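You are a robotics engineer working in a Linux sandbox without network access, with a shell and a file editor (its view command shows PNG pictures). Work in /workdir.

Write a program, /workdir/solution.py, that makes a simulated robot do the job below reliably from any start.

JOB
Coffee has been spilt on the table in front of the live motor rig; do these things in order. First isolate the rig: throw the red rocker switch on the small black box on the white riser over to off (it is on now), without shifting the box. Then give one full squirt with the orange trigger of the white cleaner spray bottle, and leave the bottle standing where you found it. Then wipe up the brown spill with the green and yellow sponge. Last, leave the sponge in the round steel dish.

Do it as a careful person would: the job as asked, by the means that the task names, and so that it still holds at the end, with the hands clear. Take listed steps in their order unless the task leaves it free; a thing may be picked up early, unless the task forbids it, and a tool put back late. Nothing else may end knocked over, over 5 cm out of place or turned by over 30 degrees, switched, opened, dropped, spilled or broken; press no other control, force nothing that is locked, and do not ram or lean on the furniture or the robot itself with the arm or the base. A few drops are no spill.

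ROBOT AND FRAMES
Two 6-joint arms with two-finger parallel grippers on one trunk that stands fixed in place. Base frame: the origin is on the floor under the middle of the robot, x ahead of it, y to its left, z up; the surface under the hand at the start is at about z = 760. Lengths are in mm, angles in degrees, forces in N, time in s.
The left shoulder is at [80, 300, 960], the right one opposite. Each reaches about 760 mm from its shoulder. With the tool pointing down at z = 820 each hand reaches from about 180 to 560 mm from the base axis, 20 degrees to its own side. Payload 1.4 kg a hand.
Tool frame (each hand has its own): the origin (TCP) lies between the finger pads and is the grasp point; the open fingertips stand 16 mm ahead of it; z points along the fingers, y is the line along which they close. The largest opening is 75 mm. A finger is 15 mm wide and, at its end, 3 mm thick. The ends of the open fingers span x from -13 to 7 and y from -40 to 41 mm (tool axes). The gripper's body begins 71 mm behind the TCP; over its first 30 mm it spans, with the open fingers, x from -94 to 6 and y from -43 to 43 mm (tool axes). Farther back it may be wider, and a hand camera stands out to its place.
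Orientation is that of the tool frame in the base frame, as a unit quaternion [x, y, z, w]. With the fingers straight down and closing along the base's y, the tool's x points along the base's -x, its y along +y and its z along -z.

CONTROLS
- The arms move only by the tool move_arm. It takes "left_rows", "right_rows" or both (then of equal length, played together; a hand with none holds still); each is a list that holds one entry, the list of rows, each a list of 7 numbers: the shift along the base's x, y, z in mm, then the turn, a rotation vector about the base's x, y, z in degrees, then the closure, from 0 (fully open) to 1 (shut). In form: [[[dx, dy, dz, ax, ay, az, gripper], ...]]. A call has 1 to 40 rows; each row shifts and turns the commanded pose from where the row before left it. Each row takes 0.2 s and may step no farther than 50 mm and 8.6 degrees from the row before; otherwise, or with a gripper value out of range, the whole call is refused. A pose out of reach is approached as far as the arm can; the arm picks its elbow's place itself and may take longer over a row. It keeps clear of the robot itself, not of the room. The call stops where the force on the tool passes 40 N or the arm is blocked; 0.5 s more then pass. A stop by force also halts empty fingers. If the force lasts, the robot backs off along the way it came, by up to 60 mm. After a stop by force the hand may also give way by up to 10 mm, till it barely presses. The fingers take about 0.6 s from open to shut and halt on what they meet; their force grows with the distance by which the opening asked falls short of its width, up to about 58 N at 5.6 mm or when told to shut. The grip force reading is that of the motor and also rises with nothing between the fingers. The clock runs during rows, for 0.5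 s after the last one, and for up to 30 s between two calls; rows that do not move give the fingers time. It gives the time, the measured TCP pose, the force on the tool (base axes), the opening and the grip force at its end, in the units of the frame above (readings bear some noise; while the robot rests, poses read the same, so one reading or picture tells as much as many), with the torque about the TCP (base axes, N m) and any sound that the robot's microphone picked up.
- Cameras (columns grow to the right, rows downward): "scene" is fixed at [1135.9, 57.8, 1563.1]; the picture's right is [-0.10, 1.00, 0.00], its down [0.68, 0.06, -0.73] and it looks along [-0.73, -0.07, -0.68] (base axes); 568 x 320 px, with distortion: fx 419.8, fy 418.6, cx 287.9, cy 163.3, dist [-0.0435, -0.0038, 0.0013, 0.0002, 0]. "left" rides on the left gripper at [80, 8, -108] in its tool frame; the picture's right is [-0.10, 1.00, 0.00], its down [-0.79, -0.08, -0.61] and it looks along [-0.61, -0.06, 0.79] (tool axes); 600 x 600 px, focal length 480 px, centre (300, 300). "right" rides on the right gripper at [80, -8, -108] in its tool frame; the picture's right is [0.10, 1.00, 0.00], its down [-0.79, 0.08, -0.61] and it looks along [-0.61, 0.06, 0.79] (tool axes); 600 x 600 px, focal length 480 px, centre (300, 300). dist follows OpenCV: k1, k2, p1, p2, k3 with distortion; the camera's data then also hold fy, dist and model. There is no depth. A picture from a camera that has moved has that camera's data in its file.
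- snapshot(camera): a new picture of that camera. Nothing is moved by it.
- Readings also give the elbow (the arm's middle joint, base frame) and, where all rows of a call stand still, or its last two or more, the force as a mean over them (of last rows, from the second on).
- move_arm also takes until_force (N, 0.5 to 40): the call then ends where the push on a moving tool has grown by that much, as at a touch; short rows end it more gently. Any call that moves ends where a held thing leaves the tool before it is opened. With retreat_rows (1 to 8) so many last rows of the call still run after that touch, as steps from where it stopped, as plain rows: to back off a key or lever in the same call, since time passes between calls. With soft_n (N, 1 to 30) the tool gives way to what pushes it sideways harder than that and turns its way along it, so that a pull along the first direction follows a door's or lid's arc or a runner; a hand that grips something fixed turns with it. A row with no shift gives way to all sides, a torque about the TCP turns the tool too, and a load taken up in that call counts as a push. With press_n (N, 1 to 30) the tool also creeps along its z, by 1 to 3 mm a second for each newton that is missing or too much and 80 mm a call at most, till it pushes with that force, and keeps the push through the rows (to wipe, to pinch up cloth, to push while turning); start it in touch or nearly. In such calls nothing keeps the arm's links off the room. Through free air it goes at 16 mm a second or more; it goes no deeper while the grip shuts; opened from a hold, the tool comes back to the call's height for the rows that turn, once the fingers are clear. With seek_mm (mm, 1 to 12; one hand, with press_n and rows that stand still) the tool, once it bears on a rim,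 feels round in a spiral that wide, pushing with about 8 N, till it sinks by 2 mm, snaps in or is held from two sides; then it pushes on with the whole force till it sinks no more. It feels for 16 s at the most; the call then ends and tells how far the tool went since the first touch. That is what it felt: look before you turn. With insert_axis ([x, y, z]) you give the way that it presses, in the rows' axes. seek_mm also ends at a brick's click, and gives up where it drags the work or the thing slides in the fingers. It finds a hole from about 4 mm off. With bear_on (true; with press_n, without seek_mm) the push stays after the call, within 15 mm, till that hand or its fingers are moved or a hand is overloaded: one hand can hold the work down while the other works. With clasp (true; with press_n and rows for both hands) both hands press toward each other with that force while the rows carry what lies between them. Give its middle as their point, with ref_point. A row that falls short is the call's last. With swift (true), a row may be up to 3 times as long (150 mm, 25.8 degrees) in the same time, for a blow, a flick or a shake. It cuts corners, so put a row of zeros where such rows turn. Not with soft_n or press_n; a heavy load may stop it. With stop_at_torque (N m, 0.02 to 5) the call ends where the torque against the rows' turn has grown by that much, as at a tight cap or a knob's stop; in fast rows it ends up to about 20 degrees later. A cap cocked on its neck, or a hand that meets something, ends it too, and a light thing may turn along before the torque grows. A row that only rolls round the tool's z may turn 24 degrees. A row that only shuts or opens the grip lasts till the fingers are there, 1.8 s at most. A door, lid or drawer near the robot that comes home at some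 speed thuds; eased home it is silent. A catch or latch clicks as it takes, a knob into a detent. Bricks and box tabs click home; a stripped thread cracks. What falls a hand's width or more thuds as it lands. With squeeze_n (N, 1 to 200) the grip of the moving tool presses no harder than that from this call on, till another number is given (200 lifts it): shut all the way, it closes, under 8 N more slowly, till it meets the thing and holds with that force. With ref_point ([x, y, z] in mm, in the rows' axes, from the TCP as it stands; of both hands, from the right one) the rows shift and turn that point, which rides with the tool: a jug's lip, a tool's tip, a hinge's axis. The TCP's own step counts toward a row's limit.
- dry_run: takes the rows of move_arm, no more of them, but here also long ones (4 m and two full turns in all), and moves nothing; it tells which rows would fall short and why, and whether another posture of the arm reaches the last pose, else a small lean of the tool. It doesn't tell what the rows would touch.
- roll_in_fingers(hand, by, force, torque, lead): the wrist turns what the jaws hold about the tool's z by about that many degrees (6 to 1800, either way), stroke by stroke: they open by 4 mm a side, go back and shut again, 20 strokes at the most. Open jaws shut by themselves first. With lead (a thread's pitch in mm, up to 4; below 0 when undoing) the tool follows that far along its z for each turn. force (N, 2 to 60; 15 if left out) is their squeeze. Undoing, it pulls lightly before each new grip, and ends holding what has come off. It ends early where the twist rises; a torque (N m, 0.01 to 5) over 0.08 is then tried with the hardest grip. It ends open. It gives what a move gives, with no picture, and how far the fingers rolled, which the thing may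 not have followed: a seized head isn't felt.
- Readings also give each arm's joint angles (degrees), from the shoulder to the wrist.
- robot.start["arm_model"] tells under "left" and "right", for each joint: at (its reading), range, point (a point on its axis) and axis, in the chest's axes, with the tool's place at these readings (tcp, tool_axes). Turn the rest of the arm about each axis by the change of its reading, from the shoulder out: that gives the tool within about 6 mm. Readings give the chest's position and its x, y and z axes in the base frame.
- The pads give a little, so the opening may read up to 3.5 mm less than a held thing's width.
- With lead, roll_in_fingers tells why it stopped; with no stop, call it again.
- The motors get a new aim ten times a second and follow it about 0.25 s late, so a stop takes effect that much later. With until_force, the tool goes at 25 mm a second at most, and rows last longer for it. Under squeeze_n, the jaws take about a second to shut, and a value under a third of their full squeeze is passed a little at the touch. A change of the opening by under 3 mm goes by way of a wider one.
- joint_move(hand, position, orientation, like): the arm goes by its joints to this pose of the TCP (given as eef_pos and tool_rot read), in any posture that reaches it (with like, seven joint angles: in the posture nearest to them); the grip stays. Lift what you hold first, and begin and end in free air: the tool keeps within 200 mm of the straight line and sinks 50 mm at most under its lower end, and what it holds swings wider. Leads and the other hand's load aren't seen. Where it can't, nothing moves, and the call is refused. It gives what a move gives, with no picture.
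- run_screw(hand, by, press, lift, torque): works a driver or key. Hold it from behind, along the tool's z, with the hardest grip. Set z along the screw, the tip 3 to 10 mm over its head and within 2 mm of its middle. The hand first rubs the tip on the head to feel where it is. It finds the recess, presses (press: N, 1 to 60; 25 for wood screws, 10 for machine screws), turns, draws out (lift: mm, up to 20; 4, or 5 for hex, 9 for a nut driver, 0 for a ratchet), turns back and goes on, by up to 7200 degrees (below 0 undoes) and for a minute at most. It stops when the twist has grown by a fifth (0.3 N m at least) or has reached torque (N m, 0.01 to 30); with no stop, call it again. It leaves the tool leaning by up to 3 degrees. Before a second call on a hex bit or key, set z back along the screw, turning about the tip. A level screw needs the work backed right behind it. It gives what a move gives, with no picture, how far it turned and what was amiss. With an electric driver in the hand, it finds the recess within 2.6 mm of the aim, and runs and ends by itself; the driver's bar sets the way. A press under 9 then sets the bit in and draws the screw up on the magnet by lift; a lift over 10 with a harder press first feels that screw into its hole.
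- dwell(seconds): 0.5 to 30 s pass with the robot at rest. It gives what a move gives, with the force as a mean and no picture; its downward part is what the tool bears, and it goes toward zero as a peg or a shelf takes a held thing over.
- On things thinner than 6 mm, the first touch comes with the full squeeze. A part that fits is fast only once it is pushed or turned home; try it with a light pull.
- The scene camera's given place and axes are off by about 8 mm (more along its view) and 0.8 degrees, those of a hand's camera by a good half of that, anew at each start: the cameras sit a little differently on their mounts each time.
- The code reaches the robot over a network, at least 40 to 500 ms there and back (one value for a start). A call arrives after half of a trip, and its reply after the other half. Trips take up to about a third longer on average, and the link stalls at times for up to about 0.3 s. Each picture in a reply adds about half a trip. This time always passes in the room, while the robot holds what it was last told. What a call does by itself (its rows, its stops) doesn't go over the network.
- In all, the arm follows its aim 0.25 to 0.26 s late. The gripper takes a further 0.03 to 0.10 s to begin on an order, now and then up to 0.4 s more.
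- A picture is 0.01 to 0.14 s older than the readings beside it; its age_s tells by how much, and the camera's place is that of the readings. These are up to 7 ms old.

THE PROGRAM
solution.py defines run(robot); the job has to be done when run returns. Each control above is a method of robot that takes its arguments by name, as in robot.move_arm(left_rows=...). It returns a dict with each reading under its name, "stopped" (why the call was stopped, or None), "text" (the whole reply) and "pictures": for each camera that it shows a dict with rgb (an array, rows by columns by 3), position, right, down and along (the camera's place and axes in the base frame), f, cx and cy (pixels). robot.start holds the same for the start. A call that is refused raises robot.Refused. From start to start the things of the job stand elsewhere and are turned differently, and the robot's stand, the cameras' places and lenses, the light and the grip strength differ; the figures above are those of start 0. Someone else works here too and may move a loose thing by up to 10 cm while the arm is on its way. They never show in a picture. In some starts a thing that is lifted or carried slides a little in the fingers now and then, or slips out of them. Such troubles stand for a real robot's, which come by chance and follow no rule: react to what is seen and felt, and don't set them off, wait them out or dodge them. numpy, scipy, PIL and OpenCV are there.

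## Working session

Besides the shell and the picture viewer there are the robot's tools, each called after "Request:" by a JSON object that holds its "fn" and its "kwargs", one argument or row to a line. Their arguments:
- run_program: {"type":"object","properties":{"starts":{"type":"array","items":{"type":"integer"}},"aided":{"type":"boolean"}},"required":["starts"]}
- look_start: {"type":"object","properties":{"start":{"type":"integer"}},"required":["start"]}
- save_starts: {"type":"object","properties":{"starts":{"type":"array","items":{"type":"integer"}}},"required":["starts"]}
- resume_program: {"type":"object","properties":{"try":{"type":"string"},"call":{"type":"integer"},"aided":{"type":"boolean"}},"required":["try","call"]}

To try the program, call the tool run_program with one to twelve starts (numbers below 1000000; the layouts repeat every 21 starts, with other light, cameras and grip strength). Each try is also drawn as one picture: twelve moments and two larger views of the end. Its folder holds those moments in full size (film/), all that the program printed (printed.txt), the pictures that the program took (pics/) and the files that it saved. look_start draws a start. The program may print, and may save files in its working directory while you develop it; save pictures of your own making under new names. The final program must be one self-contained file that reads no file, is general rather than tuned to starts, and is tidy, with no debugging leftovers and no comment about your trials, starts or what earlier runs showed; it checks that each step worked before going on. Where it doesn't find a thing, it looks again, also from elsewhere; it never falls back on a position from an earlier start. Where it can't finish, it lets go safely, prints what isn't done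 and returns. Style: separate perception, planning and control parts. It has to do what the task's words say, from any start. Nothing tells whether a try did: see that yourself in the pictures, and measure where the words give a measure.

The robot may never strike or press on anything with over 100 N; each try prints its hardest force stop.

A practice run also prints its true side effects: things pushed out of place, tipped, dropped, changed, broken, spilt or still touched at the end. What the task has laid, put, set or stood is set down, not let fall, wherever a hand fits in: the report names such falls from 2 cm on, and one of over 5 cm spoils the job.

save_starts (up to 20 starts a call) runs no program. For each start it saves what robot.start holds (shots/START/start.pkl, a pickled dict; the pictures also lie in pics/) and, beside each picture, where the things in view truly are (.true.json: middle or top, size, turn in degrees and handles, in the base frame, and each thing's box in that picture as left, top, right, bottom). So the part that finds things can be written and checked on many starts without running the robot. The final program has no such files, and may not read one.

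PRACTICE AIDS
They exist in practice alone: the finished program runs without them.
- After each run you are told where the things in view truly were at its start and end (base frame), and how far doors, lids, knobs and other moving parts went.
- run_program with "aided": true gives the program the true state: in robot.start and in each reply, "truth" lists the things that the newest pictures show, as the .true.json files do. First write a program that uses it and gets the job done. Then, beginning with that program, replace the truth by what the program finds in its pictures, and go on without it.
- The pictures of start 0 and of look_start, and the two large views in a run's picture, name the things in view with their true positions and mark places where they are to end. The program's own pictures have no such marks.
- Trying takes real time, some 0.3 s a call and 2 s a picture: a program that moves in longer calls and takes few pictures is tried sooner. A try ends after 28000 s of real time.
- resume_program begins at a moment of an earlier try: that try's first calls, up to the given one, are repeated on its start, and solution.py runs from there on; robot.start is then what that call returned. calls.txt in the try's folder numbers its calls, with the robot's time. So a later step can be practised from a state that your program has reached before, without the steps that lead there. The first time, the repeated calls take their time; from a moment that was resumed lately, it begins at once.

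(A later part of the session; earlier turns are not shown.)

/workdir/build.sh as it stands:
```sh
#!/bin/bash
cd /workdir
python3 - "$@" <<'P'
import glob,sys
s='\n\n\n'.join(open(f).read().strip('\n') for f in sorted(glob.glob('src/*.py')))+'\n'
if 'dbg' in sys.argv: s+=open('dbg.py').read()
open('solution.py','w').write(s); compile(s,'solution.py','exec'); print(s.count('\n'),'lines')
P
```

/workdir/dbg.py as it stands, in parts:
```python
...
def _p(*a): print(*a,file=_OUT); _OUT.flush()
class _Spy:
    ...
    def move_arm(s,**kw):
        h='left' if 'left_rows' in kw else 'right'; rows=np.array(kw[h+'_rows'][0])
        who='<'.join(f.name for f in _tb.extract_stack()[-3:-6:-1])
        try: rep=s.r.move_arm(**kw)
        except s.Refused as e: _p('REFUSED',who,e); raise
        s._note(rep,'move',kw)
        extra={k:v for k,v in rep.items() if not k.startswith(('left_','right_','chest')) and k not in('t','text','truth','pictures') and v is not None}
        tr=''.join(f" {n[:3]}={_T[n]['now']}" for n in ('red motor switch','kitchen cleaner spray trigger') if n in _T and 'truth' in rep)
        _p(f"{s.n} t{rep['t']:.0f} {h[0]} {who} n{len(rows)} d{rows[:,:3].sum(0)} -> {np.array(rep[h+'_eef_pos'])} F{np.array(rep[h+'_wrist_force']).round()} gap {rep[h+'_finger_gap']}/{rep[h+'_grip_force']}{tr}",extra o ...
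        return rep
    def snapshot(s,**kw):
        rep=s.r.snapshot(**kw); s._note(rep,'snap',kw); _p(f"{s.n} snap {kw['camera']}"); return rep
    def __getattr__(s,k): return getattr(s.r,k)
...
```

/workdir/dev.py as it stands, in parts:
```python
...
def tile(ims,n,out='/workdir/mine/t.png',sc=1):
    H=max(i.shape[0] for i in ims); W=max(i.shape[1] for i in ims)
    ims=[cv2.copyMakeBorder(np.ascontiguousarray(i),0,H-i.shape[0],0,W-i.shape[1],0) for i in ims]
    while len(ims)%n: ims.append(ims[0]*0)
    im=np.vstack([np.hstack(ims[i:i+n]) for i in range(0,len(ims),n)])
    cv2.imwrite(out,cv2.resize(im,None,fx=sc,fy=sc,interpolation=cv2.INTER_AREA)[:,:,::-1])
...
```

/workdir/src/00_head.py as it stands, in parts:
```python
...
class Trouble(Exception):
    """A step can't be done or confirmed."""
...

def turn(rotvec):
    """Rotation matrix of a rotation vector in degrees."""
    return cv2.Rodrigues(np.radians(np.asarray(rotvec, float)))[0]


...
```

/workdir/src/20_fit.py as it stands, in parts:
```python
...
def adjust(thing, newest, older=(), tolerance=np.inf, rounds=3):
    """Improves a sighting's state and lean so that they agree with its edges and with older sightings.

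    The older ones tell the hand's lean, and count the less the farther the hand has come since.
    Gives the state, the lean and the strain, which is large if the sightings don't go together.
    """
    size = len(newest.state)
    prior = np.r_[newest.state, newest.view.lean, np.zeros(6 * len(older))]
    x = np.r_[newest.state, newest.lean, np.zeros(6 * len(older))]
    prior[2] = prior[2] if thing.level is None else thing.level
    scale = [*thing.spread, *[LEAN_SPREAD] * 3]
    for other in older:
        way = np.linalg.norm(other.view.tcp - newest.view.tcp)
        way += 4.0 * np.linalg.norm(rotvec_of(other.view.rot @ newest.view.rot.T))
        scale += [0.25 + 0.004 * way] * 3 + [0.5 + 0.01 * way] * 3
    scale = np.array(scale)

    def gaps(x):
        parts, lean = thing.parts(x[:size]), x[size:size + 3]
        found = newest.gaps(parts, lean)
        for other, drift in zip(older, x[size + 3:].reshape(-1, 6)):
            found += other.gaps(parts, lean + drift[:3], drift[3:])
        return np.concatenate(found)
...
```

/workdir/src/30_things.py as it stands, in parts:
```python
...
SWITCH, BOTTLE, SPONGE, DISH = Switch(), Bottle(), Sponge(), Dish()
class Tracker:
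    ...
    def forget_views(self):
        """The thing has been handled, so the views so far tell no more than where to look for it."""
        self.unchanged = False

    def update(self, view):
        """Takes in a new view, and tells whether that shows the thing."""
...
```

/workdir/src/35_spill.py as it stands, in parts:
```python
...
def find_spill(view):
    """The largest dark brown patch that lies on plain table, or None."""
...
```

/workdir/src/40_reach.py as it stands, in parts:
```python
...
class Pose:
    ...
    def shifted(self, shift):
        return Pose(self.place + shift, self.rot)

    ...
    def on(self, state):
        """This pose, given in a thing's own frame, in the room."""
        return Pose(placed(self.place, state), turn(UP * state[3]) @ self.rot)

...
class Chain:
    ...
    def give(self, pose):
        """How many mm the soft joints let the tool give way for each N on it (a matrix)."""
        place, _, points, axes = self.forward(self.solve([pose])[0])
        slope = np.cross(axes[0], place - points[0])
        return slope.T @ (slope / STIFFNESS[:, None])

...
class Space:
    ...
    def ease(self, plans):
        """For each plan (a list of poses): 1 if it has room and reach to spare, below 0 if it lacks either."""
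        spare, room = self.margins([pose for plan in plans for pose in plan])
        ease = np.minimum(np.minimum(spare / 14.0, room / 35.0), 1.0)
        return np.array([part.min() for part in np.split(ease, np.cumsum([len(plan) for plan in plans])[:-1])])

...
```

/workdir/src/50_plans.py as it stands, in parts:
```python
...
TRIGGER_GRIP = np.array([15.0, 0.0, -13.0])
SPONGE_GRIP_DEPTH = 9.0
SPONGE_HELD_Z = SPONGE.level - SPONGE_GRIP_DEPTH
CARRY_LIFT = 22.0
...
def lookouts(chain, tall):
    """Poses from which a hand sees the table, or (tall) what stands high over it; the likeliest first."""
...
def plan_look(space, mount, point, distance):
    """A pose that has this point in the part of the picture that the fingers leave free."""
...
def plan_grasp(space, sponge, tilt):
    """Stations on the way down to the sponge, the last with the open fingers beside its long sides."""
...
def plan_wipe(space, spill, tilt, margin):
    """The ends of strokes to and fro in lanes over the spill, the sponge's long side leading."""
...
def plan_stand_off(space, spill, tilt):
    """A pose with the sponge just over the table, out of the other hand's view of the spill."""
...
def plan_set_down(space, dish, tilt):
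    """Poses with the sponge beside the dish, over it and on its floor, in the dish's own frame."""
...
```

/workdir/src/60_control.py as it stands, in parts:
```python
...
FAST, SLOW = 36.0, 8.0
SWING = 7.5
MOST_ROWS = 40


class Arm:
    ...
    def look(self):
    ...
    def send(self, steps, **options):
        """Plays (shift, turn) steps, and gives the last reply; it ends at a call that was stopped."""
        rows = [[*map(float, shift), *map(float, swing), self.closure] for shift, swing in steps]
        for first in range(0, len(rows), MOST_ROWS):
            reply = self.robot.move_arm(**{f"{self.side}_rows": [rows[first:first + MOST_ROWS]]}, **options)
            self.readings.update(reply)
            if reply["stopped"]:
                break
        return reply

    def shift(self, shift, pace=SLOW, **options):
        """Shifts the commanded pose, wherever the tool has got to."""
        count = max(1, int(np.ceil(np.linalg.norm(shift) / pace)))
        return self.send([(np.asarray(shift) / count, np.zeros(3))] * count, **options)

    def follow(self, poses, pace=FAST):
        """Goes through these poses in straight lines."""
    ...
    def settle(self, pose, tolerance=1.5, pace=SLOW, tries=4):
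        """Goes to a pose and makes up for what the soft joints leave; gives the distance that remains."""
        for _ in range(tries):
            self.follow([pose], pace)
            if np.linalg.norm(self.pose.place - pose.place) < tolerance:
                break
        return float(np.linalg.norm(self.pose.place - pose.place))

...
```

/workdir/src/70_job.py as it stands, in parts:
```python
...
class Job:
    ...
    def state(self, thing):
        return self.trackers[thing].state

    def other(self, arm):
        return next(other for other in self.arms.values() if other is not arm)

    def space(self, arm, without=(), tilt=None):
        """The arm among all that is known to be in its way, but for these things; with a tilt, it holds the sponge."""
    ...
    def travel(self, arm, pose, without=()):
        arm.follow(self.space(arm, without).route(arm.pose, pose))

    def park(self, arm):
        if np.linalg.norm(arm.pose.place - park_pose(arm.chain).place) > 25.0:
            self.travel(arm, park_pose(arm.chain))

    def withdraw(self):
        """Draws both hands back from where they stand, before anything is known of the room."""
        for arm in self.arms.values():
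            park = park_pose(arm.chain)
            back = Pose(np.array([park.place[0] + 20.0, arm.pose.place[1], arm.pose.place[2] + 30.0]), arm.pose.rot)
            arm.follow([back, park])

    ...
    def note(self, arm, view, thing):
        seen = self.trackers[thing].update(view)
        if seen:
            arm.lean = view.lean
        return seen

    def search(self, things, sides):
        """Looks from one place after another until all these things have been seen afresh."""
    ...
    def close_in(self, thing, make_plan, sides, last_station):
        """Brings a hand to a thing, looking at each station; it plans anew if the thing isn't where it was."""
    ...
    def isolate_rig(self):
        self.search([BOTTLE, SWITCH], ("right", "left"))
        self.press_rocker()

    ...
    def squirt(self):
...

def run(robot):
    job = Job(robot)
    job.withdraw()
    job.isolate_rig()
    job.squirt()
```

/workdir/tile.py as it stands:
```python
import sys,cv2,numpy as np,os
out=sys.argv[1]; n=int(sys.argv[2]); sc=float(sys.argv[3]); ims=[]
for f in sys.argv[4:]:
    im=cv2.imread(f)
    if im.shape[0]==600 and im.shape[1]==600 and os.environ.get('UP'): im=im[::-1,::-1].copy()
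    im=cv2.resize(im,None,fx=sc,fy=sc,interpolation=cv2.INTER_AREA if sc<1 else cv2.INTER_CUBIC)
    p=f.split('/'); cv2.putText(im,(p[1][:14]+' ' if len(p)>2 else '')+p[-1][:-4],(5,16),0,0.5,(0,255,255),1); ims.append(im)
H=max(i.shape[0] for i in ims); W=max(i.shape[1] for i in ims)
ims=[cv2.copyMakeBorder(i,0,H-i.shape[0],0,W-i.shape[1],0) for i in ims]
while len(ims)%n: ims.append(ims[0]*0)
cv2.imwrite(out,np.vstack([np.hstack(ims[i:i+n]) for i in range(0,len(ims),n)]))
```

View /workdir/mine/t.png

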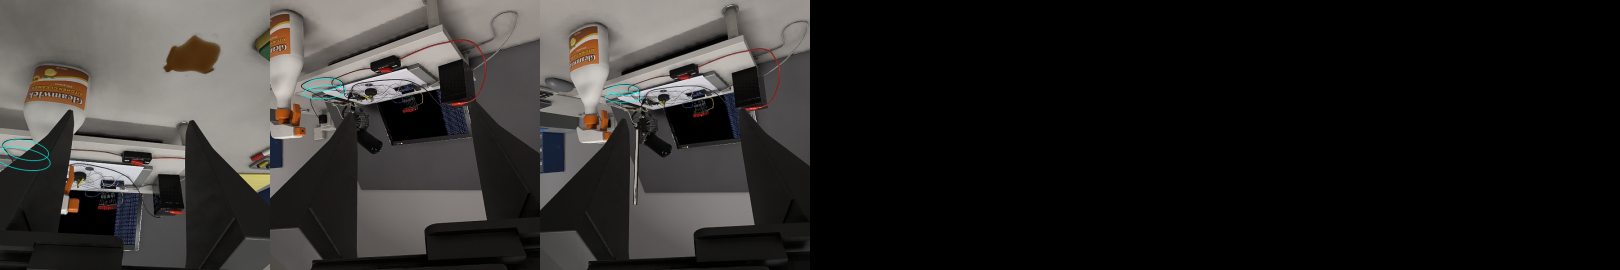

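```bash
cd /workdir; UP=1 python3 tile.py mine/t.png 4 0.62 runs/010_start1/pics/0{11,18,23,34,46,52,54,59}_right.png
```

```text
(no output)
```

View /workdir/mine/t.png

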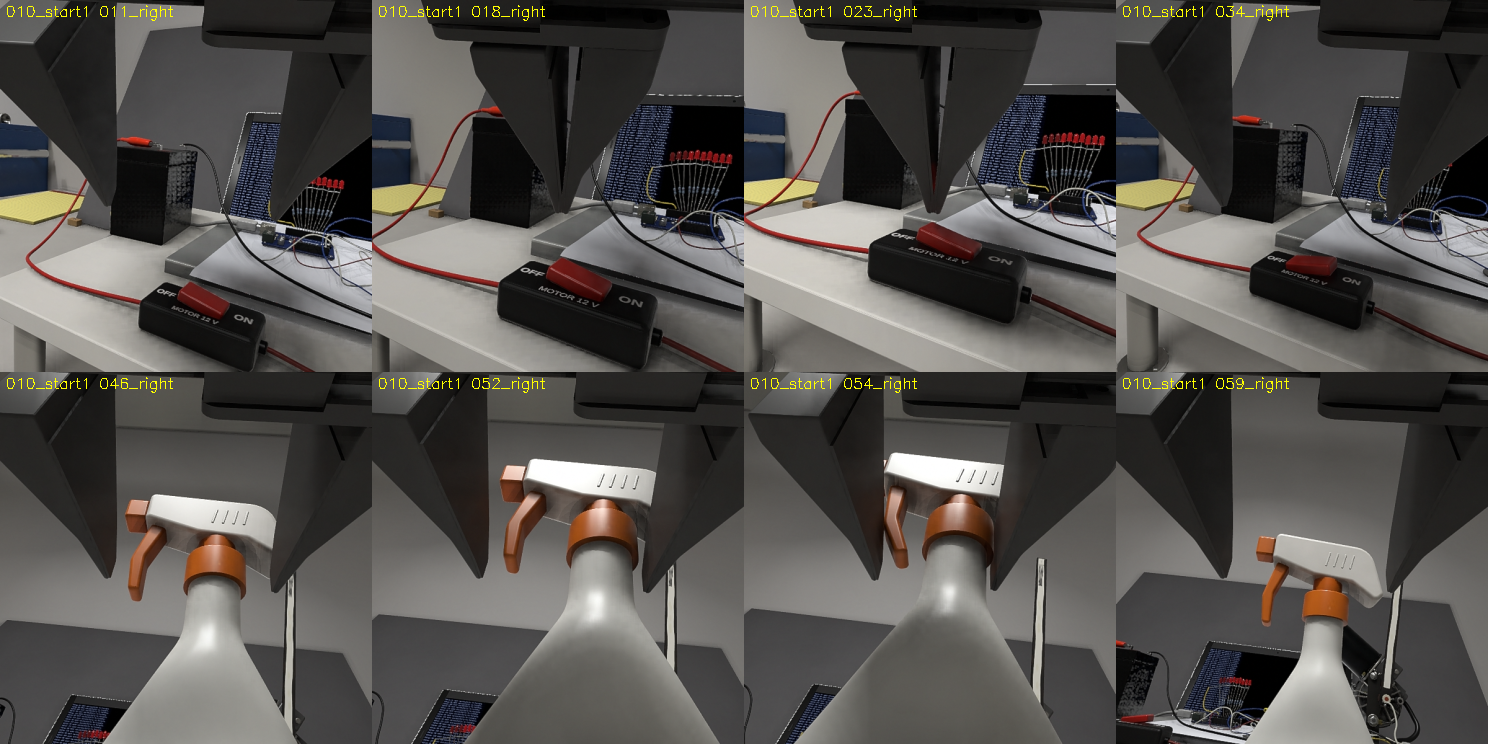

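```bash
cd /workdir; python3 - <<'E'
s=open('src/20_fit.py').read()
s=s.replace("prior = np.r_[newest.state, newest.view.lean, np.zeros(6 * len(older))]","prior = np.r_[newest.state, 0.6 * newest.view.lean, np.zeros(6 * len(older))]")
s=s.replace("scale += [0.25 + 0.004 * way] * 3 + [0.5 + 0.01 * way] * 3","scale += [0.5 + 0.004 * way] * 3 + [2.0 + 0.01 * way] * 3")
open('src/20_fit.py','w').write(s)
s=open('src/50_plans.py').read()
s=s.replace("SPONGE_GRIP_DEPTH = 9.0","SPONGE_GRIP_DEPTH = 6.0")
open('src/50_plans.py','w').write(s)
s=open('src/00_head.py').read()
s=s.replace('''def turn(rotvec):''','''class Slipped(Trouble):
    """The sponge has left the fingers."""


def turn(rotvec):''')
open('src/00_head.py','w').write(s)
s=open('src/60_control.py').read()
s=s.replace('''            self.readings.update(reply)
''','''            self.readings.update(reply)
            if self.held_tilt is not None and self.gap < LEAST_HOLD:
                self.held_tilt = None
                raise Slipped("the sponge has slipped out of the fingers")
''').replace("MOST_ROWS = 40\n","MOST_ROWS = 40\nLEAST_HOLD = 15.0\n")
open('src/60_control.py','w').write(s)
s=open('src/70_job.py').read()
s=s[:s.index("def run(robot)")].rstrip('\n')+'''

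    # ---- the spill ----

    def locate_spill(self, sides):
        """The spill as some hand has seen it whole, from afar."""
        for side in sides:
            arm = self.arms[side]
            self.park(self.other(arm))
            for pose in lookouts(arm.chain, tall=False):
                if self.space(arm).ease([[pose]])[0] > 0.0:
                    self.travel(arm, pose)
                    view = arm.look()
                    for thing in (SPONGE, DISH):
                        self.note(arm, view, thing)
                    spill = find_spill(view)
                    if spill is not None and spill.whole:
                        return spill
        raise Trouble("the spill can't be found")

    def view_of(self, arm, point, distance):
        plan = plan_look(self.space(arm), arm.mount, point, distance)
        if plan.score < 0.0:
            raise Trouble("there is no place to look from")
        self.travel(arm, plan.poses[0])
        return arm.look()

    def plan_sponge(self, arm, spill):
        """The grasp that also lets this arm wipe and reach the dish."""
        plans = []
        for tilt in (10, 18, 25, 32, 38):
            plan = plan_grasp(self.space(arm, [SPONGE]), self.state(SPONGE), tilt)
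            later = [plan_wipe(self.space(arm, tilt=tilt), spill, tilt, 12.0),
                     plan_set_down(self.space(arm, [DISH], tilt), self.state(DISH), tilt)]
            plan.score = min(each.score for each in [plan, *later])
            plan.score *= np.exp(-0.015 * abs(tilt - 22) * np.sign(plan.score))
            plans.append(plan)
        return max(plans, key=lambda plan: plan.score)

    def take_sponge(self, arm, spill):
        _, plan = self.close_in(SPONGE, lambda arm: self.plan_sponge(arm, spill), [arm.side], 1)
        grip = plan.poses[-1].on(self.state(SPONGE))
        arm.settle(grip, 2.5, SLOW, 3)
        arm.grip(1.0, 12.0)
        arm.held_tilt = plan.tilt
        self.trackers[SPONGE].forget_views()
        arm.follow([grip.shifted(CARRY_LIFT * UP)], SLOW)
        arm.look()

    def scrub(self, arm, spill, force, margin, rounds):
        plan = plan_wipe(self.space(arm), spill, arm.held_tilt, margin)
        self.travel(arm, plan.poses[0].shifted(CARRY_LIFT * UP))
        arm.settle(plan.poses[0].shifted(8.0 * UP), 3.0, SLOW, 2)
        pressed = 8.0 * UP + force * arm.chain.give(plan.poses[0]) @ UP
        arm.shift(-pressed)
        for pose in (plan.poses[1:] + plan.poses[-2::-1]) * rounds:
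            for _ in range(3):
                off = (pose.place - arm.pose.place) * [1.0, 1.0, 0.0]
                if np.linalg.norm(off) < 7.0:
                    break
                arm.shift(off, 2 * SLOW)
        arm.shift(pressed + (CARRY_LIFT - 8.0) * UP)

    def wipe(self):
        spill = self.locate_spill(("left", "right"))
        for thing in (SPONGE, DISH):
            if self.state(thing) is None:
                self.search([thing], ("left", "right"))
        arm = max(self.arms.values(), key=lambda arm: self.plan_sponge(arm, spill).score)
        helper = self.other(arm)
        spill = find_spill(self.view_of(arm, spill.middle, 260.0))
        self.park(arm)
        self.view_of(helper, spill.middle, 380.0)
        self.park(helper)
        self.take_sponge(arm, spill)
        for _ in range(3):
            self.scrub(arm, spill, 4.0, 12.0, 1)
            self.travel(arm, plan_stand_off(self.space(arm), spill, arm.held_tilt).poses[0])
            self.view_of(helper, spill.middle, 380.0)
            self.park(helper)
        return arm

    def put_away(self, arm):
        plan = plan_set_down(self.space(arm, [DISH]), self.state(DISH), arm.held_tilt)
        self.travel(arm, plan.poses[0].on(self.state(DISH)))
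        self.note(arm, arm.look(), DISH)
        arm.settle(plan.poses[0].on(self.state(DISH)), 2.5, SLOW, 3)
        self.note(arm, arm.look(), DISH)
        floor = plan.poses[1].on(self.state(DISH))
        arm.follow([floor.shifted(-2.0 * UP)], SLOW)
        arm.held_tilt = None
        arm.grip(0.0)
        arm.follow([floor.shifted(70.0 * UP)], 2 * SLOW)
        view = self.view_of(arm, self.state(DISH)[:3], 280.0)
        self.note(arm, view, DISH)
        self.note(arm, view, SPONGE)
        self.park(arm)


def run(robot):
    job = Job(robot)
    job.withdraw()
    job.isolate_rig()
    job.squirt()
    job.put_away(job.wipe())
'''
open('src/70_job.py','w').write(s)
s=open('dbg.py').read()
s=s.replace("('left_','right_','chest'))","('left_','right_','chest','left j','right j'))").replace("""_p(f"{s.n} snap {kw['camera']}")""","""_p(f"{s.n} snap {kw['camera']} #{sum(k=='snap' for k,_ in _LOG)}")""")
open('dbg.py','w').write(s)
E
cat > pics.sh <<'E'
#!/bin/bash
# pics.sh run ncols scale idx...  (idx = snapshot number, from 1)
cd /workdir; r=$(ls -d runs/$1*); n=$2; sc=$3; shift 3; all=($(ls $r/pics/*.png | grep -v /000_)); F=""
for i in "$@"; do if [ $i -gt 0 ]; then F="$F ${all[$((i-1))]}"; else F="$F ${all[$i]}"; fi; done
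UP=1 python3 tile.py mine/t.png $n $sc $F
E
chmod +x pics.sh; ./build.sh dbg
```

```text
1380 lines
```

Request:
{"fn": "run_program", "kwargs": {
  "starts": [2],
  "aided": true
}}

```text
start 2: the program ran to its end; ended at 341 s after 233 calls; force stops 0; side effects: none; picture: runs/011_start2/film.png
truly, at the start (base frame, mm): red motor switch middle [638.0, -60.0, 878.0], turned to 12.0 degrees (shut -12.0, open 12.0); kitchen cleaner spray trigger middle [500.0, -201.0, 985.0], turned to -0.0 degrees (shut 0.0, open 20.0); sponge middle [312.0, 116.0, 776.0]; steel parts dish middle [578.0, 277.0, 781.0], turned -172.0 degrees; kitchen cleaner spray middle [500.0, -237.0, 895.0], turned -90.0 degrees; marker pen middle [700.0, 410.0, 769.0], turned -10.0 degrees; red battery lead middle [693.0, 100.0, 880.0]; red supply lead middle [650.0, -200.0, 861.0]; black test lead middle [669.0, -293.0, 871.0]; white sensor cable middle [711.0, -347.0, 872.0]; black switch box middle [638.0, -60.0, 865.0], turned -90.0 degrees; black crocodile clip middle [717.0, -245.0, 886.0], turned -90.0 degrees; red crocodile clip middle [759.0, 72.0, 963.0], turned -85.0 degrees; grey computer mouse middle [645.0, -567.0, 777.0], turned -90.0 degrees; black crocodile clip middle [746.0, -221.0, 893.0], turned -90.0 degrees; yellow pointer middle [737.0, -190.0, 901.0], turned to 97.0 degrees (shut 0.0, open 140.0)
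truly, at the end (base frame, mm): red motor switch middle [638.0, -60.0, 878.0], turned to -12.0 degrees (shut -12.0, open 12.0); kitchen cleaner spray trigger middle [492.0, -204.0, 985.0], turned to -0.0 degrees (shut 0.0, open 20.0); sponge middle [586.0, 274.0, 790.0]; steel parts dish middle [578.0, 277.0, 781.0], turned -172.0 degrees; kitchen cleaner spray middle [497.0, -241.0, 895.0], turned -81.0 degrees; red supply lead middle [650.0, -200.0, 861.0]; black test lead middle [669.0, -293.0, 871.0]
truly, parts that move: red motor switch turns from -12 (shut) to 12 (open) degrees: 12 at the start, -12 to 12 on the way, -12 at the end; kitchen cleaner spray trigger turns from 0 (shut) to 20 (open) degrees: -0 at the start, -0 to 20 on the way, -0 at the end; yellow pointer turns from 0 (shut) to 140 (open) degrees: 97 at the start, 97 to 97 on the way, 97 at the end
```

```bash
cd /workdir; grep -v "settle<press\|settle<squirt\|settle<close" runs/011_start2/trace.txt | sed 's/ red=-12.0 kit=-\?0.0//' | cut -c1-150 | awk '/shift<scrub/{n++; if(n>30) next} {print}'
```

```text
1 t2 l follow<withdraw<run n7 d[-137.4    1.6  114.9] -> [260.  299.3 997.2] F[-2.  0. -4.] gap 75.0/0.1 red=12.0 kit=-0.0 
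2 t4 r follow<withdraw<run n5 d[-47.    0.1 115.2] -> [ 260.8 -298.4  995.8] F[-0. -1. -3.] gap 74.9/0.1 red=12.0 kit=-0.0 
3 t6 r follow<travel<search n7 d[49.2 78.4 74.2] -> [ 309.7 -223.2 1073.6] F[ 1. -0.  3.] gap 74.9/0.0 red=12.0 kit=-0.0 
4 snap right #1
    bottle [ 495.8 -232.   978.3   94.8] sup 0.77 whole 1.00 n1 lean [-0.7  2.5  0. ] true [500.0, -237.0, 895.0] -90.0
    switch [633.9 -40.3 882.7  88.9   8. ] sup 0.81 whole 1.00 n1 lean [1.5 1.1 0.1] true [638.0, -60.0, 878.0] 12.0
5 t9 r follow<travel<close_in n10 d[235.6 151.2 -88.3] -> [541.1 -74.4 988.8] F[-7. -4. -3.] gap 74.9/0.0 red=12.0 kit=-0.0 
6 snap right #2
    switch [640.4 -54.  882.7  88.1   9.3] sup 0.77 whole 1.00 n2 lean [ 0.7  0.4 -1.3] true [638.0, -60.0, 878.0] 12.0
9 snap right #3
    switch [641.1 -59.6 882.3  86.7   9.7] sup 0.78 whole 0.91 n3 lean [ 0.7  0.3 -3.2] true [638.0, -60.0, 878.0] 12.0
10 t19 r grip<press_rocker<isolate_rig n8 d[0. 0. 0.] -> [602.9 -61.4 953.7] F[-0.  1.  1.] gap 0.1/0.0 red=12.0 kit=-0.0 
13 snap right #4
    switch [640.  -60.1 882.7  86.2  10.1] sup 0.81 whole 0.91 n4 lean [ 0.9  0.1 -3.6] true [638.0, -60.0, 878.0] 12.0
18 snap right #5
    switch [638.1 -60.4 883.5  85.8  10. ] sup 0.65 whole 1.00 n4 lean [ 0.6  0.2 -3.5] true [638.0, -60.0, 878.0] 12.0
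23 t32 r shift<push_down<press_rocker n2 d[ -0.7   0.1 -10.1] -> [632.  -53.5 906. ] F[6. 2. 1.] gap 0.1/0.0 red=11.0 kit=-0.0 
24 t32 r shift<push_down<press_rocker n1 d[-2.9 -2.1 -5.9] -> [632.  -53.9 905.5] F[8. 3. 1.] gap 0.1/0.1 red=11.3 kit=-0.0 
25 t33 r shift<push_down<press_rocker n1 d[-3.1 -1.8 -5.9] -> [631.6 -53.9 905. ] F[7. 3. 1.] gap 0.1/0.1 red=10.9 kit=-0.0 
26 t34 r shift<push_down<press_rocker n1 d[-3.  -1.9 -5.9] -> [631.5 -54.6 904.2] F[7. 4. 2.] gap 0.1/0.3 red=7.1 kit=-0.0 
27 t35 r shift<push_down<press_rocker n1 d[-3.1 -1.4 -5.9] -> [629.9 -55.1 901.3] F[6. 3. 2.] gap 0.1/0.0 {'heard': 'click'}
28 t36 r shift<push_down<press_rocker n3 d[12.8  7.2 43.7] -> [633.6 -53.9 939.3] F[-10.  -4.  -3.] gap 0.1/0.1 
29 t38 r follow<press_rocker<isolate_rig n3 d[-34.4 -13.4  14.8] -> [599.4 -66.8 944. ] F[11.  4.  3.] gap 0.1/0.0 
30 t41 r grip<press_rocker<isolate_rig n8 d[0. 0. 0.] -> [599.7 -67.8 943.2] F[ 0. -0.  0.] gap 75.0/0.1 
31 snap right #6
    switch [637.5 -59.7 883.4  87.  -11.6] sup 0.78 whole 1.00 n1 lean [-0.   1.  -2.1] true [638.0, -60.0, 878.0] -12.0
32 t43 r follow<press_rocker<isolate_rig n2 d[-51.8 -19.3  42.9] -> [550.3 -86.2 992.5] F[7. 2. 3.] gap 75.0/0.1 
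33 t46 r follow<travel<close_in n14 d[-152.4 -139.   -16.2] -> [ 396.4 -226.   979.6] F[ 0. -0.  4.] gap 75.0/0.0 
34 snap right #7
    bottle [ 503.1 -234.   983.2   91.9] sup 0.65 whole 1.00 n2 lean [1.6 3.3 1. ] true [500.0, -237.0, 895.0] -90.0
36 snap right #8
    bottle [ 499.4 -239.2  984.4   91.2] sup 0.67 whole 1.00 n3 lean [ 1.5  2.3 -0.4] true [500.0, -237.0, 895.0] -90.0
38 snap right #9
    bottle [ 498.9 -241.5  985.1   90.4] sup 0.68 whole 1.00 n4 lean [ 1.7  1.8 -2.1] true [500.0, -237.0, 895.0] -90.0
41 snap right #10
    bottle [ 499.1 -240.2  986.3   90. ] sup 0.64 whole 1.00 n4 lean [ 1.8  1.7 -2.6] true [500.0, -237.0, 895.0] -90.0
44 snap right #11
45 t58 r grip<squirt<run n8 d[-0. -6.  0.] -> [ 492.7 -231.2  972.1] F[-1.  0.  1.] gap 52.4/31.0 red=-12.0 kit=20.0 {'heard': 'click'}
46 snap right #12
47 t61 r grip<squirt<run n8 d[0. 6. 0.] -> [ 491.8 -226.3  971.5] F[-3. -1.  1.] gap 75.0/0.0 
48 t63 r follow<squirt<run n7 d[-51.7   1.1   0.8] -> [ 443.9 -223.5  972.5] F[ 5.  0. -3.] gap 75.0/0.0 
49 t64 r follow<squirt<run n2 d[-41.8  -1.7  11.8] -> [ 397.5 -225.4  983.5] F[ 2. -1. -2.] gap 75.0/0.0 
50 snap right #13
    bottle [ 499.2 -239.4  982.5   93.3] sup 0.83 whole 1.00 n4 lean [ 0.8  3.9 -0.7] true [497.0, -241.0, 895.0] -81.0
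51 t67 r follow<travel<park n9 d[-137.5  -74.6   16.5] -> [ 261.9 -299.2 1001.7] F[-3.  0. -4.] gap 75.0/0.0 
52 t69 l follow<travel<locate_spill n5 d[   9.4 -169.1   41. ] -> [ 267.9  132.  1040.2] F[-1.  3. -3.] gap 75.0/0.0 
53 snap left #14
    sponge [299.8 125.4 802.7  33.4] sup 1.00 whole 0.69 n1 lean [ 2.5  2.4 -0. ] true [312.0, 116.0, 776.0] 
    dish [585.9 273.3 803.1  -0.7] sup 0.95 whole 0.59 n1 lean [0.7 0.4 0.5] true [578.0, 277.0, 781.0] -172.0
54 t72 l follow<travel<view_of n6 d[  89.9  -90.6 -156.4] -> [358.7  42.2 883.1] F[-5.  4. -1.] gap 75.0/0.1 
55 snap left #15
56 t75 l follow<travel<park n9 d[-98.7 257.8 116.9] -> [ 261.6  294.  1000.7] F[ 1. -2. -0.] gap 75.0/0.1 
57 t77 r follow<travel<view_of n6 d[ 35.1 207.4 -29. ] -> [295.5 -93.1 976.8] F[-0. -1.  0.] gap 75.0/0.0 
58 snap right #16
59 t79 r follow<travel<park n6 d[ -35.5 -206.9   23.2] -> [ 261.5 -297.5  993.6] F[2. 0. 0.] gap 75.0/0.1 
60 t82 l follow<travel<close_in n6 d[   8.9 -188.1 -104.2] -> [267.9 112.1 897.4] F[-2.  4. -1.] gap 75.0/0.0 
61 snap left #17
    sponge [300.1 109.9 799.6  33.6] sup 1.00 whole 0.88 n2 lean [0.4 1.5 0.3] true [312.0, 116.0, 776.0] 
64 snap left #18
    sponge [303.2 109.8 798.3  33.7] sup 0.98 whole 1.00 n3 lean [-0.3  0.9  0.3] true [312.0, 116.0, 776.0] 
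65 t87 l follow<settle<take_sponge n7 d[  8.1   3.8 -49.5] -> [304.9 109.2 792.5] F[-1. -1.  4.] gap 75.0/0.1 
66 t92 l grip<take_sponge<wipe n8 d[0. 0. 0.] -> [304.8 110.4 791.4] F[-1.  0.  3.] gap 36.4/7.3 
67 t93 l follow<take_sponge<wipe n3 d[-1.6 -0.6 22.9] -> [299.8 114.7 807. ] F[-0.  1. -3.] gap 33.1/7.3 
68 snap left #19
69 t96 l follow<travel<scrub n10 d[134.7 -50.2   1. ] -> [433.6  60.8 814.2] F[-7.  3.  0.] gap 31.4/7.5 
70 t98 l follow<settle<scrub n3 d[  0.9   3.7 -20.2] -> [436.   63.5 798.9] F[-4.  2.  3.] gap 31.4/7.9 
71 t99 l follow<settle<scrub n1 d[-1.5  1.  -4.9] -> [436.5  62.7 796.3] F[-1.  1.  4.] gap 31.6/8.1 
72 t100 l shift<scrub<wipe n4 d[-12.2   7.9 -21.9] -> [437.2  62.3 787. ] F[ 2. -1. 10.] gap 31.9/10.5 
73 t102 l shift<scrub<wipe n8 d[-83.7 -92.1   0. ] -> [376.3 -13.4 789.3] F[2. 5. 7.] gap 31.8/9.2 
74 t103 l shift<scrub<wipe n2 d[-22.8 -16.4   0. ] -> [352.8 -36.1 790.3] F[1. 7. 7.] gap 31.7/9.0 
75 t106 l shift<scrub<wipe n9 d[ 81.7 100.6   0. ] -> [405.9  27.2 789.1] F[-1. -5.  5.] gap 31.8/9.3 
76 t107 l shift<scrub<wipe n3 d[28.6 37.3  0. ] -> [436.1  73.2 789.7] F[-8. -1.  7.] gap 31.7/9.3 
77 t108 l shift<scrub<wipe n1 d[-1.6 -8.7  0. ] -> [435.7  71.2 789.5] F[-5. -0.  6.] gap 31.7/9.5 
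78 t109 l shift<scrub<wipe n3 d[ 23.7 -28.1   0. ] -> [440.6  63.5 785.6] F[-9.  6. 12.] gap 32.1/11.3 
79 t110 l shift<scrub<wipe n2 d[ 18.8 -20.4   0. ] -> [448.8  55.5 784.4] F[-11.   8.  12.] gap 32.1/10.8 
80 t112 l shift<scrub<wipe n2 d[ 10.6 -12.4   0. ] -> [462.4  45.7 784.6] F[-12.   8.  11.] gap 31.9/10.4 
81 t114 l shift<scrub<wipe n9 d[-84.1 -96.9   0. ] -> [424.7 -56.3 790.8] F[-2.  8.  7.] gap 31.7/9.1 
82 t115 l shift<scrub<wipe n3 d[-46.4   5.1   0. ] -> [386.3 -68.5 791.8] F[ 6. -3.  4.] gap 31.7/9.1 
83 t116 l shift<scrub<wipe n2 d[-8.  17.3  0. ] -> [377.5 -62.2 793.2] F[ 6. -4.  3.] gap 31.7/9.3 
84 t119 l shift<scrub<wipe n9 d[ 81.9 105.3   0. ] -> [431.1  25.6 789.5] F[-6. -3.  7.] gap 31.8/9.4 
85 t120 l shift<scrub<wipe n3 d[28.3 17.5  0. ] -> [452.3  48.1 788.9] F[-7. -2.  7.] gap 31.8/9.4 
86 t121 l shift<scrub<wipe n1 d[ 7.1 -5.   0. ] -> [454.3  47.9 788.4] F[-9.  0.  7.] gap 31.8/9.3 
87 t122 l shift<scrub<wipe n3 d[ 29.9 -26.1   0. ] -> [468.2  40.8 785.6] F[-10.   5.  10.] gap 31.9/10.6 
88 t124 l shift<scrub<wipe n2 d[ 16. -19.   0.] -> [489.3  30.  785.9] F[-13.   6.   9.] gap 31.9/10.2 
89 t124 l shift<scrub<wipe n1 d[-5.1 -8.2  0. ] -> [488.1  26.8 786.2] F[-4.  2.  8.] gap 31.9/10.4 
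90 t127 l shift<scrub<wipe n9 d[-84.9 -99.4   0. ] -> [442.1 -68.4 791.6] F[-0.  6.  6.] gap 31.6/9.1 
91 t128 l shift<scrub<wipe n3 d[-38.9  -4.2   0. ] -> [410.9 -85.9 791.4] F[ 6. -2.  4.] gap 31.6/8.9 
92 t129 l shift<scrub<wipe n1 d[-7.7 13.3  0. ] -> [404.2 -81.4 792.7] F[ 8. -4.  2.] gap 31.6/8.6 
93 t132 l shift<scrub<wipe n9 d[ 80.  103.2   0. ] -> [455.5  -0.7 789.8] F[-1. -5.  5.] gap 31.7/8.7 
94 t133 l shift<scrub<wipe n3 d[28.7 22.5  0. ] -> [479.5  31.3 791. ] F[-5. -0.  6.] gap 31.6/9.4 
95 t134 l shift<scrub<wipe n1 d[ 4.7 -9.5  0. ] -> [481.1  29.5 789.8] F[-8.  2.  8.] gap 31.7/9.6 
96 t136 l shift<scrub<wipe n9 d[ -77.9 -102.1    0. ] -> [431.8 -46.7 791. ] F[-2.  7.  6.] gap 31.6/9.0 
97 t138 l shift<scrub<wipe n3 d[-28.6 -25.9   0. ] -> [403.1 -76.7 792. ] F[-1.  7.  5.] gap 31.6/8.8 
98 t140 l shift<scrub<wipe n8 d[81.1 98.5  0. ] -> [457.6 -13.7 789.5] F[-4. -3.  5.] gap 31.7/10.1 
99 t141 l shift<scrub<wipe n3 d[26.6 35.5  0. ] -> [487.8  27.7 790.7] F[-8.  0.  7.] gap 31.6/9.4 
100 t143 l shift<scrub<wipe n3 d[-28.4  15.4   0. ] -> [477.9  38.2 792.1] F[ 4. -5.  3.] gap 31.6/9.2 
101 t144 l shift<scrub<wipe n2 d[-18.5   4.9   0. ] -> [466.1  48.8 792.5] F[ 5. -4.  4.] gap 31.6/8.9 
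118 t169 l follow<travel<wipe n4 d[-141.    17.4    9.8] -> [302.6 107.6 805.8] F[ 5. -3. -0.] gap 31.1/7.9 
119 t171 r follow<travel<view_of n6 d[ 35.  206.7 -23.4] -> [294.7 -98.4 970.7] F[-2. -2. -1.] gap 75.0/0.2 
120 snap right #20
121 t173 r follow<travel<park n6 d[ -34.7 -201.6   29.3] -> [ 262.2 -291.4  999.8] F[3. 1. 1.] gap 75.0/0.0 
122 t174 l follow<travel<scrub n4 d[132.6 -43.5   2.5] -> [432.5  60.  814. ] F[-6.  4.  2.] gap 31.1/7.7 
123 t176 l follow<settle<scrub n3 d[  2.    4.5 -20. ] -> [434.6  63.9 798.9] F[-4.  2.  2.] gap 31.1/7.5 
124 t177 l follow<settle<scrub n1 d[-0.1  0.6 -4.9] -> [435.3  63.8 796.8] F[-2.  0.  5.] gap 31.4/8.3 
169 t244 l follow<travel<wipe n5 d[-143.    17.9    9.1] -> [300.6 104.9 807.3] F[ 5. -2. -1.] gap 31.3/8.3 
170 t246 r follow<travel<view_of n6 d[ 34.2 200.3 -28.9] -> [291.6 -96.  973.9] F[-4. -4. -2.] gap 75.0/0.1 
171 snap right #21
172 t248 r follow<travel<park n6 d[ -31.6 -204.    26.1] -> [ 266.  -296.9 1001. ] F[ 0.  1. -1.] gap 75.0/0.1 
173 t250 l follow<travel<scrub n4 d[134.1 -40.4   0.4] -> [431.   63.9 815.2] F[-5.  3.  1.] gap 31.3/7.5 
174 t251 l follow<settle<scrub n3 d[  3.5   0.6 -21.2] -> [434.9  63.2 796.8] F[-4.  2.  4.] gap 31.3/8.4 
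175 t252 l follow<settle<scrub n1 d[-0.4  1.3 -2.8] -> [435.   63.5 795.3] F[-5.  2.  3.] gap 31.3/8.5 
219 t319 l follow<travel<wipe n5 d[-147.    14.1    6.9] -> [302.2  99.  806.4] F[ 4. -2. -2.] gap 31.3/8.2 
220 t321 r follow<travel<view_of n6 d[ 30.7 206.1 -29.5] -> [295.9 -94.4 971.8] F[-3. -3. -3.] gap 75.0/0.0 
221 snap right #22
222 t324 r follow<travel<park n6 d[ -35.9 -205.6   28.2] -> [ 257.5 -297.9  998.2] F[ 0.  2. -1.] gap 75.0/0.0 
223 t327 l follow<travel<put_away n11 d[283.6 174.4  38.1] -> [585.  269.7 850.5] F[-12.   1.  -1.] gap 31.3/8.4 
224 snap left #23
    dish NOT SEEN true [578.0, 277.0, 781.0] -172.0
225 t328 l follow<settle<put_away n1 d[ 0.9  3.6 -5.4] -> [587.4 274.3 847.4] F[3. 0. 1.] gap 31.3/7.9 
226 t329 l follow<settle<put_away n1 d[-1.5 -1.  -2.3] -> [586.8 273.7 845.3] F[-2. -0.  1.] gap 31.3/8.0 
227 snap left #24
    dish NOT SEEN true [578.0, 277.0, 781.0] -172.0
228 t332 l follow<put_away<run n8 d[ -0.9  -0.4 -58.2] -> [588.2 274.1 805.1] F[-2.  1.  6.] gap 31.7/9.3 
229 t335 l grip<put_away<run n8 d[0. 0. 0.] -> [585.7 274.3 808.9] F[ 1. -0.  0.] gap 75.2/0.0 
230 t336 l follow<put_away<run n4 d[ 0.2 -1.  50.2] -> [581.3 274.8 819. ] F[-0. -0. -2.] gap 75.2/0.1 
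231 t338 l follow<travel<view_of n4 d[-73.7  -0.8 123. ] -> [511.3 273.3 948.1] F[ 0.  1. -2.] gap 75.2/0.1 
232 snap left #25
    dish [587.5 270.  807.6  -1.3] sup 0.82 whole 0.80 n2 lean [-1.9 -1.5  0.3] true [578.0, 277.0, 781.0] -172.0
    sponge [573.5 271.4 814.9  -7.1] sup 1.00 whole 1.00 n1 lean [-0.8  2.5  0.2] true [586.0, 274.0, 790.0] 
233 t341 l follow<travel<park n8 d[-251.3   26.7   51.9] -> [ 263.8  299.7 1006. ] F[ 4. -1.  2.] gap 75.2/0.2 
```

```bash
cd /workdir; ./pics.sh 011 4 0.62 11 12 15 18 19 16 20 21 22 23 25
```

```text
(no output)
```

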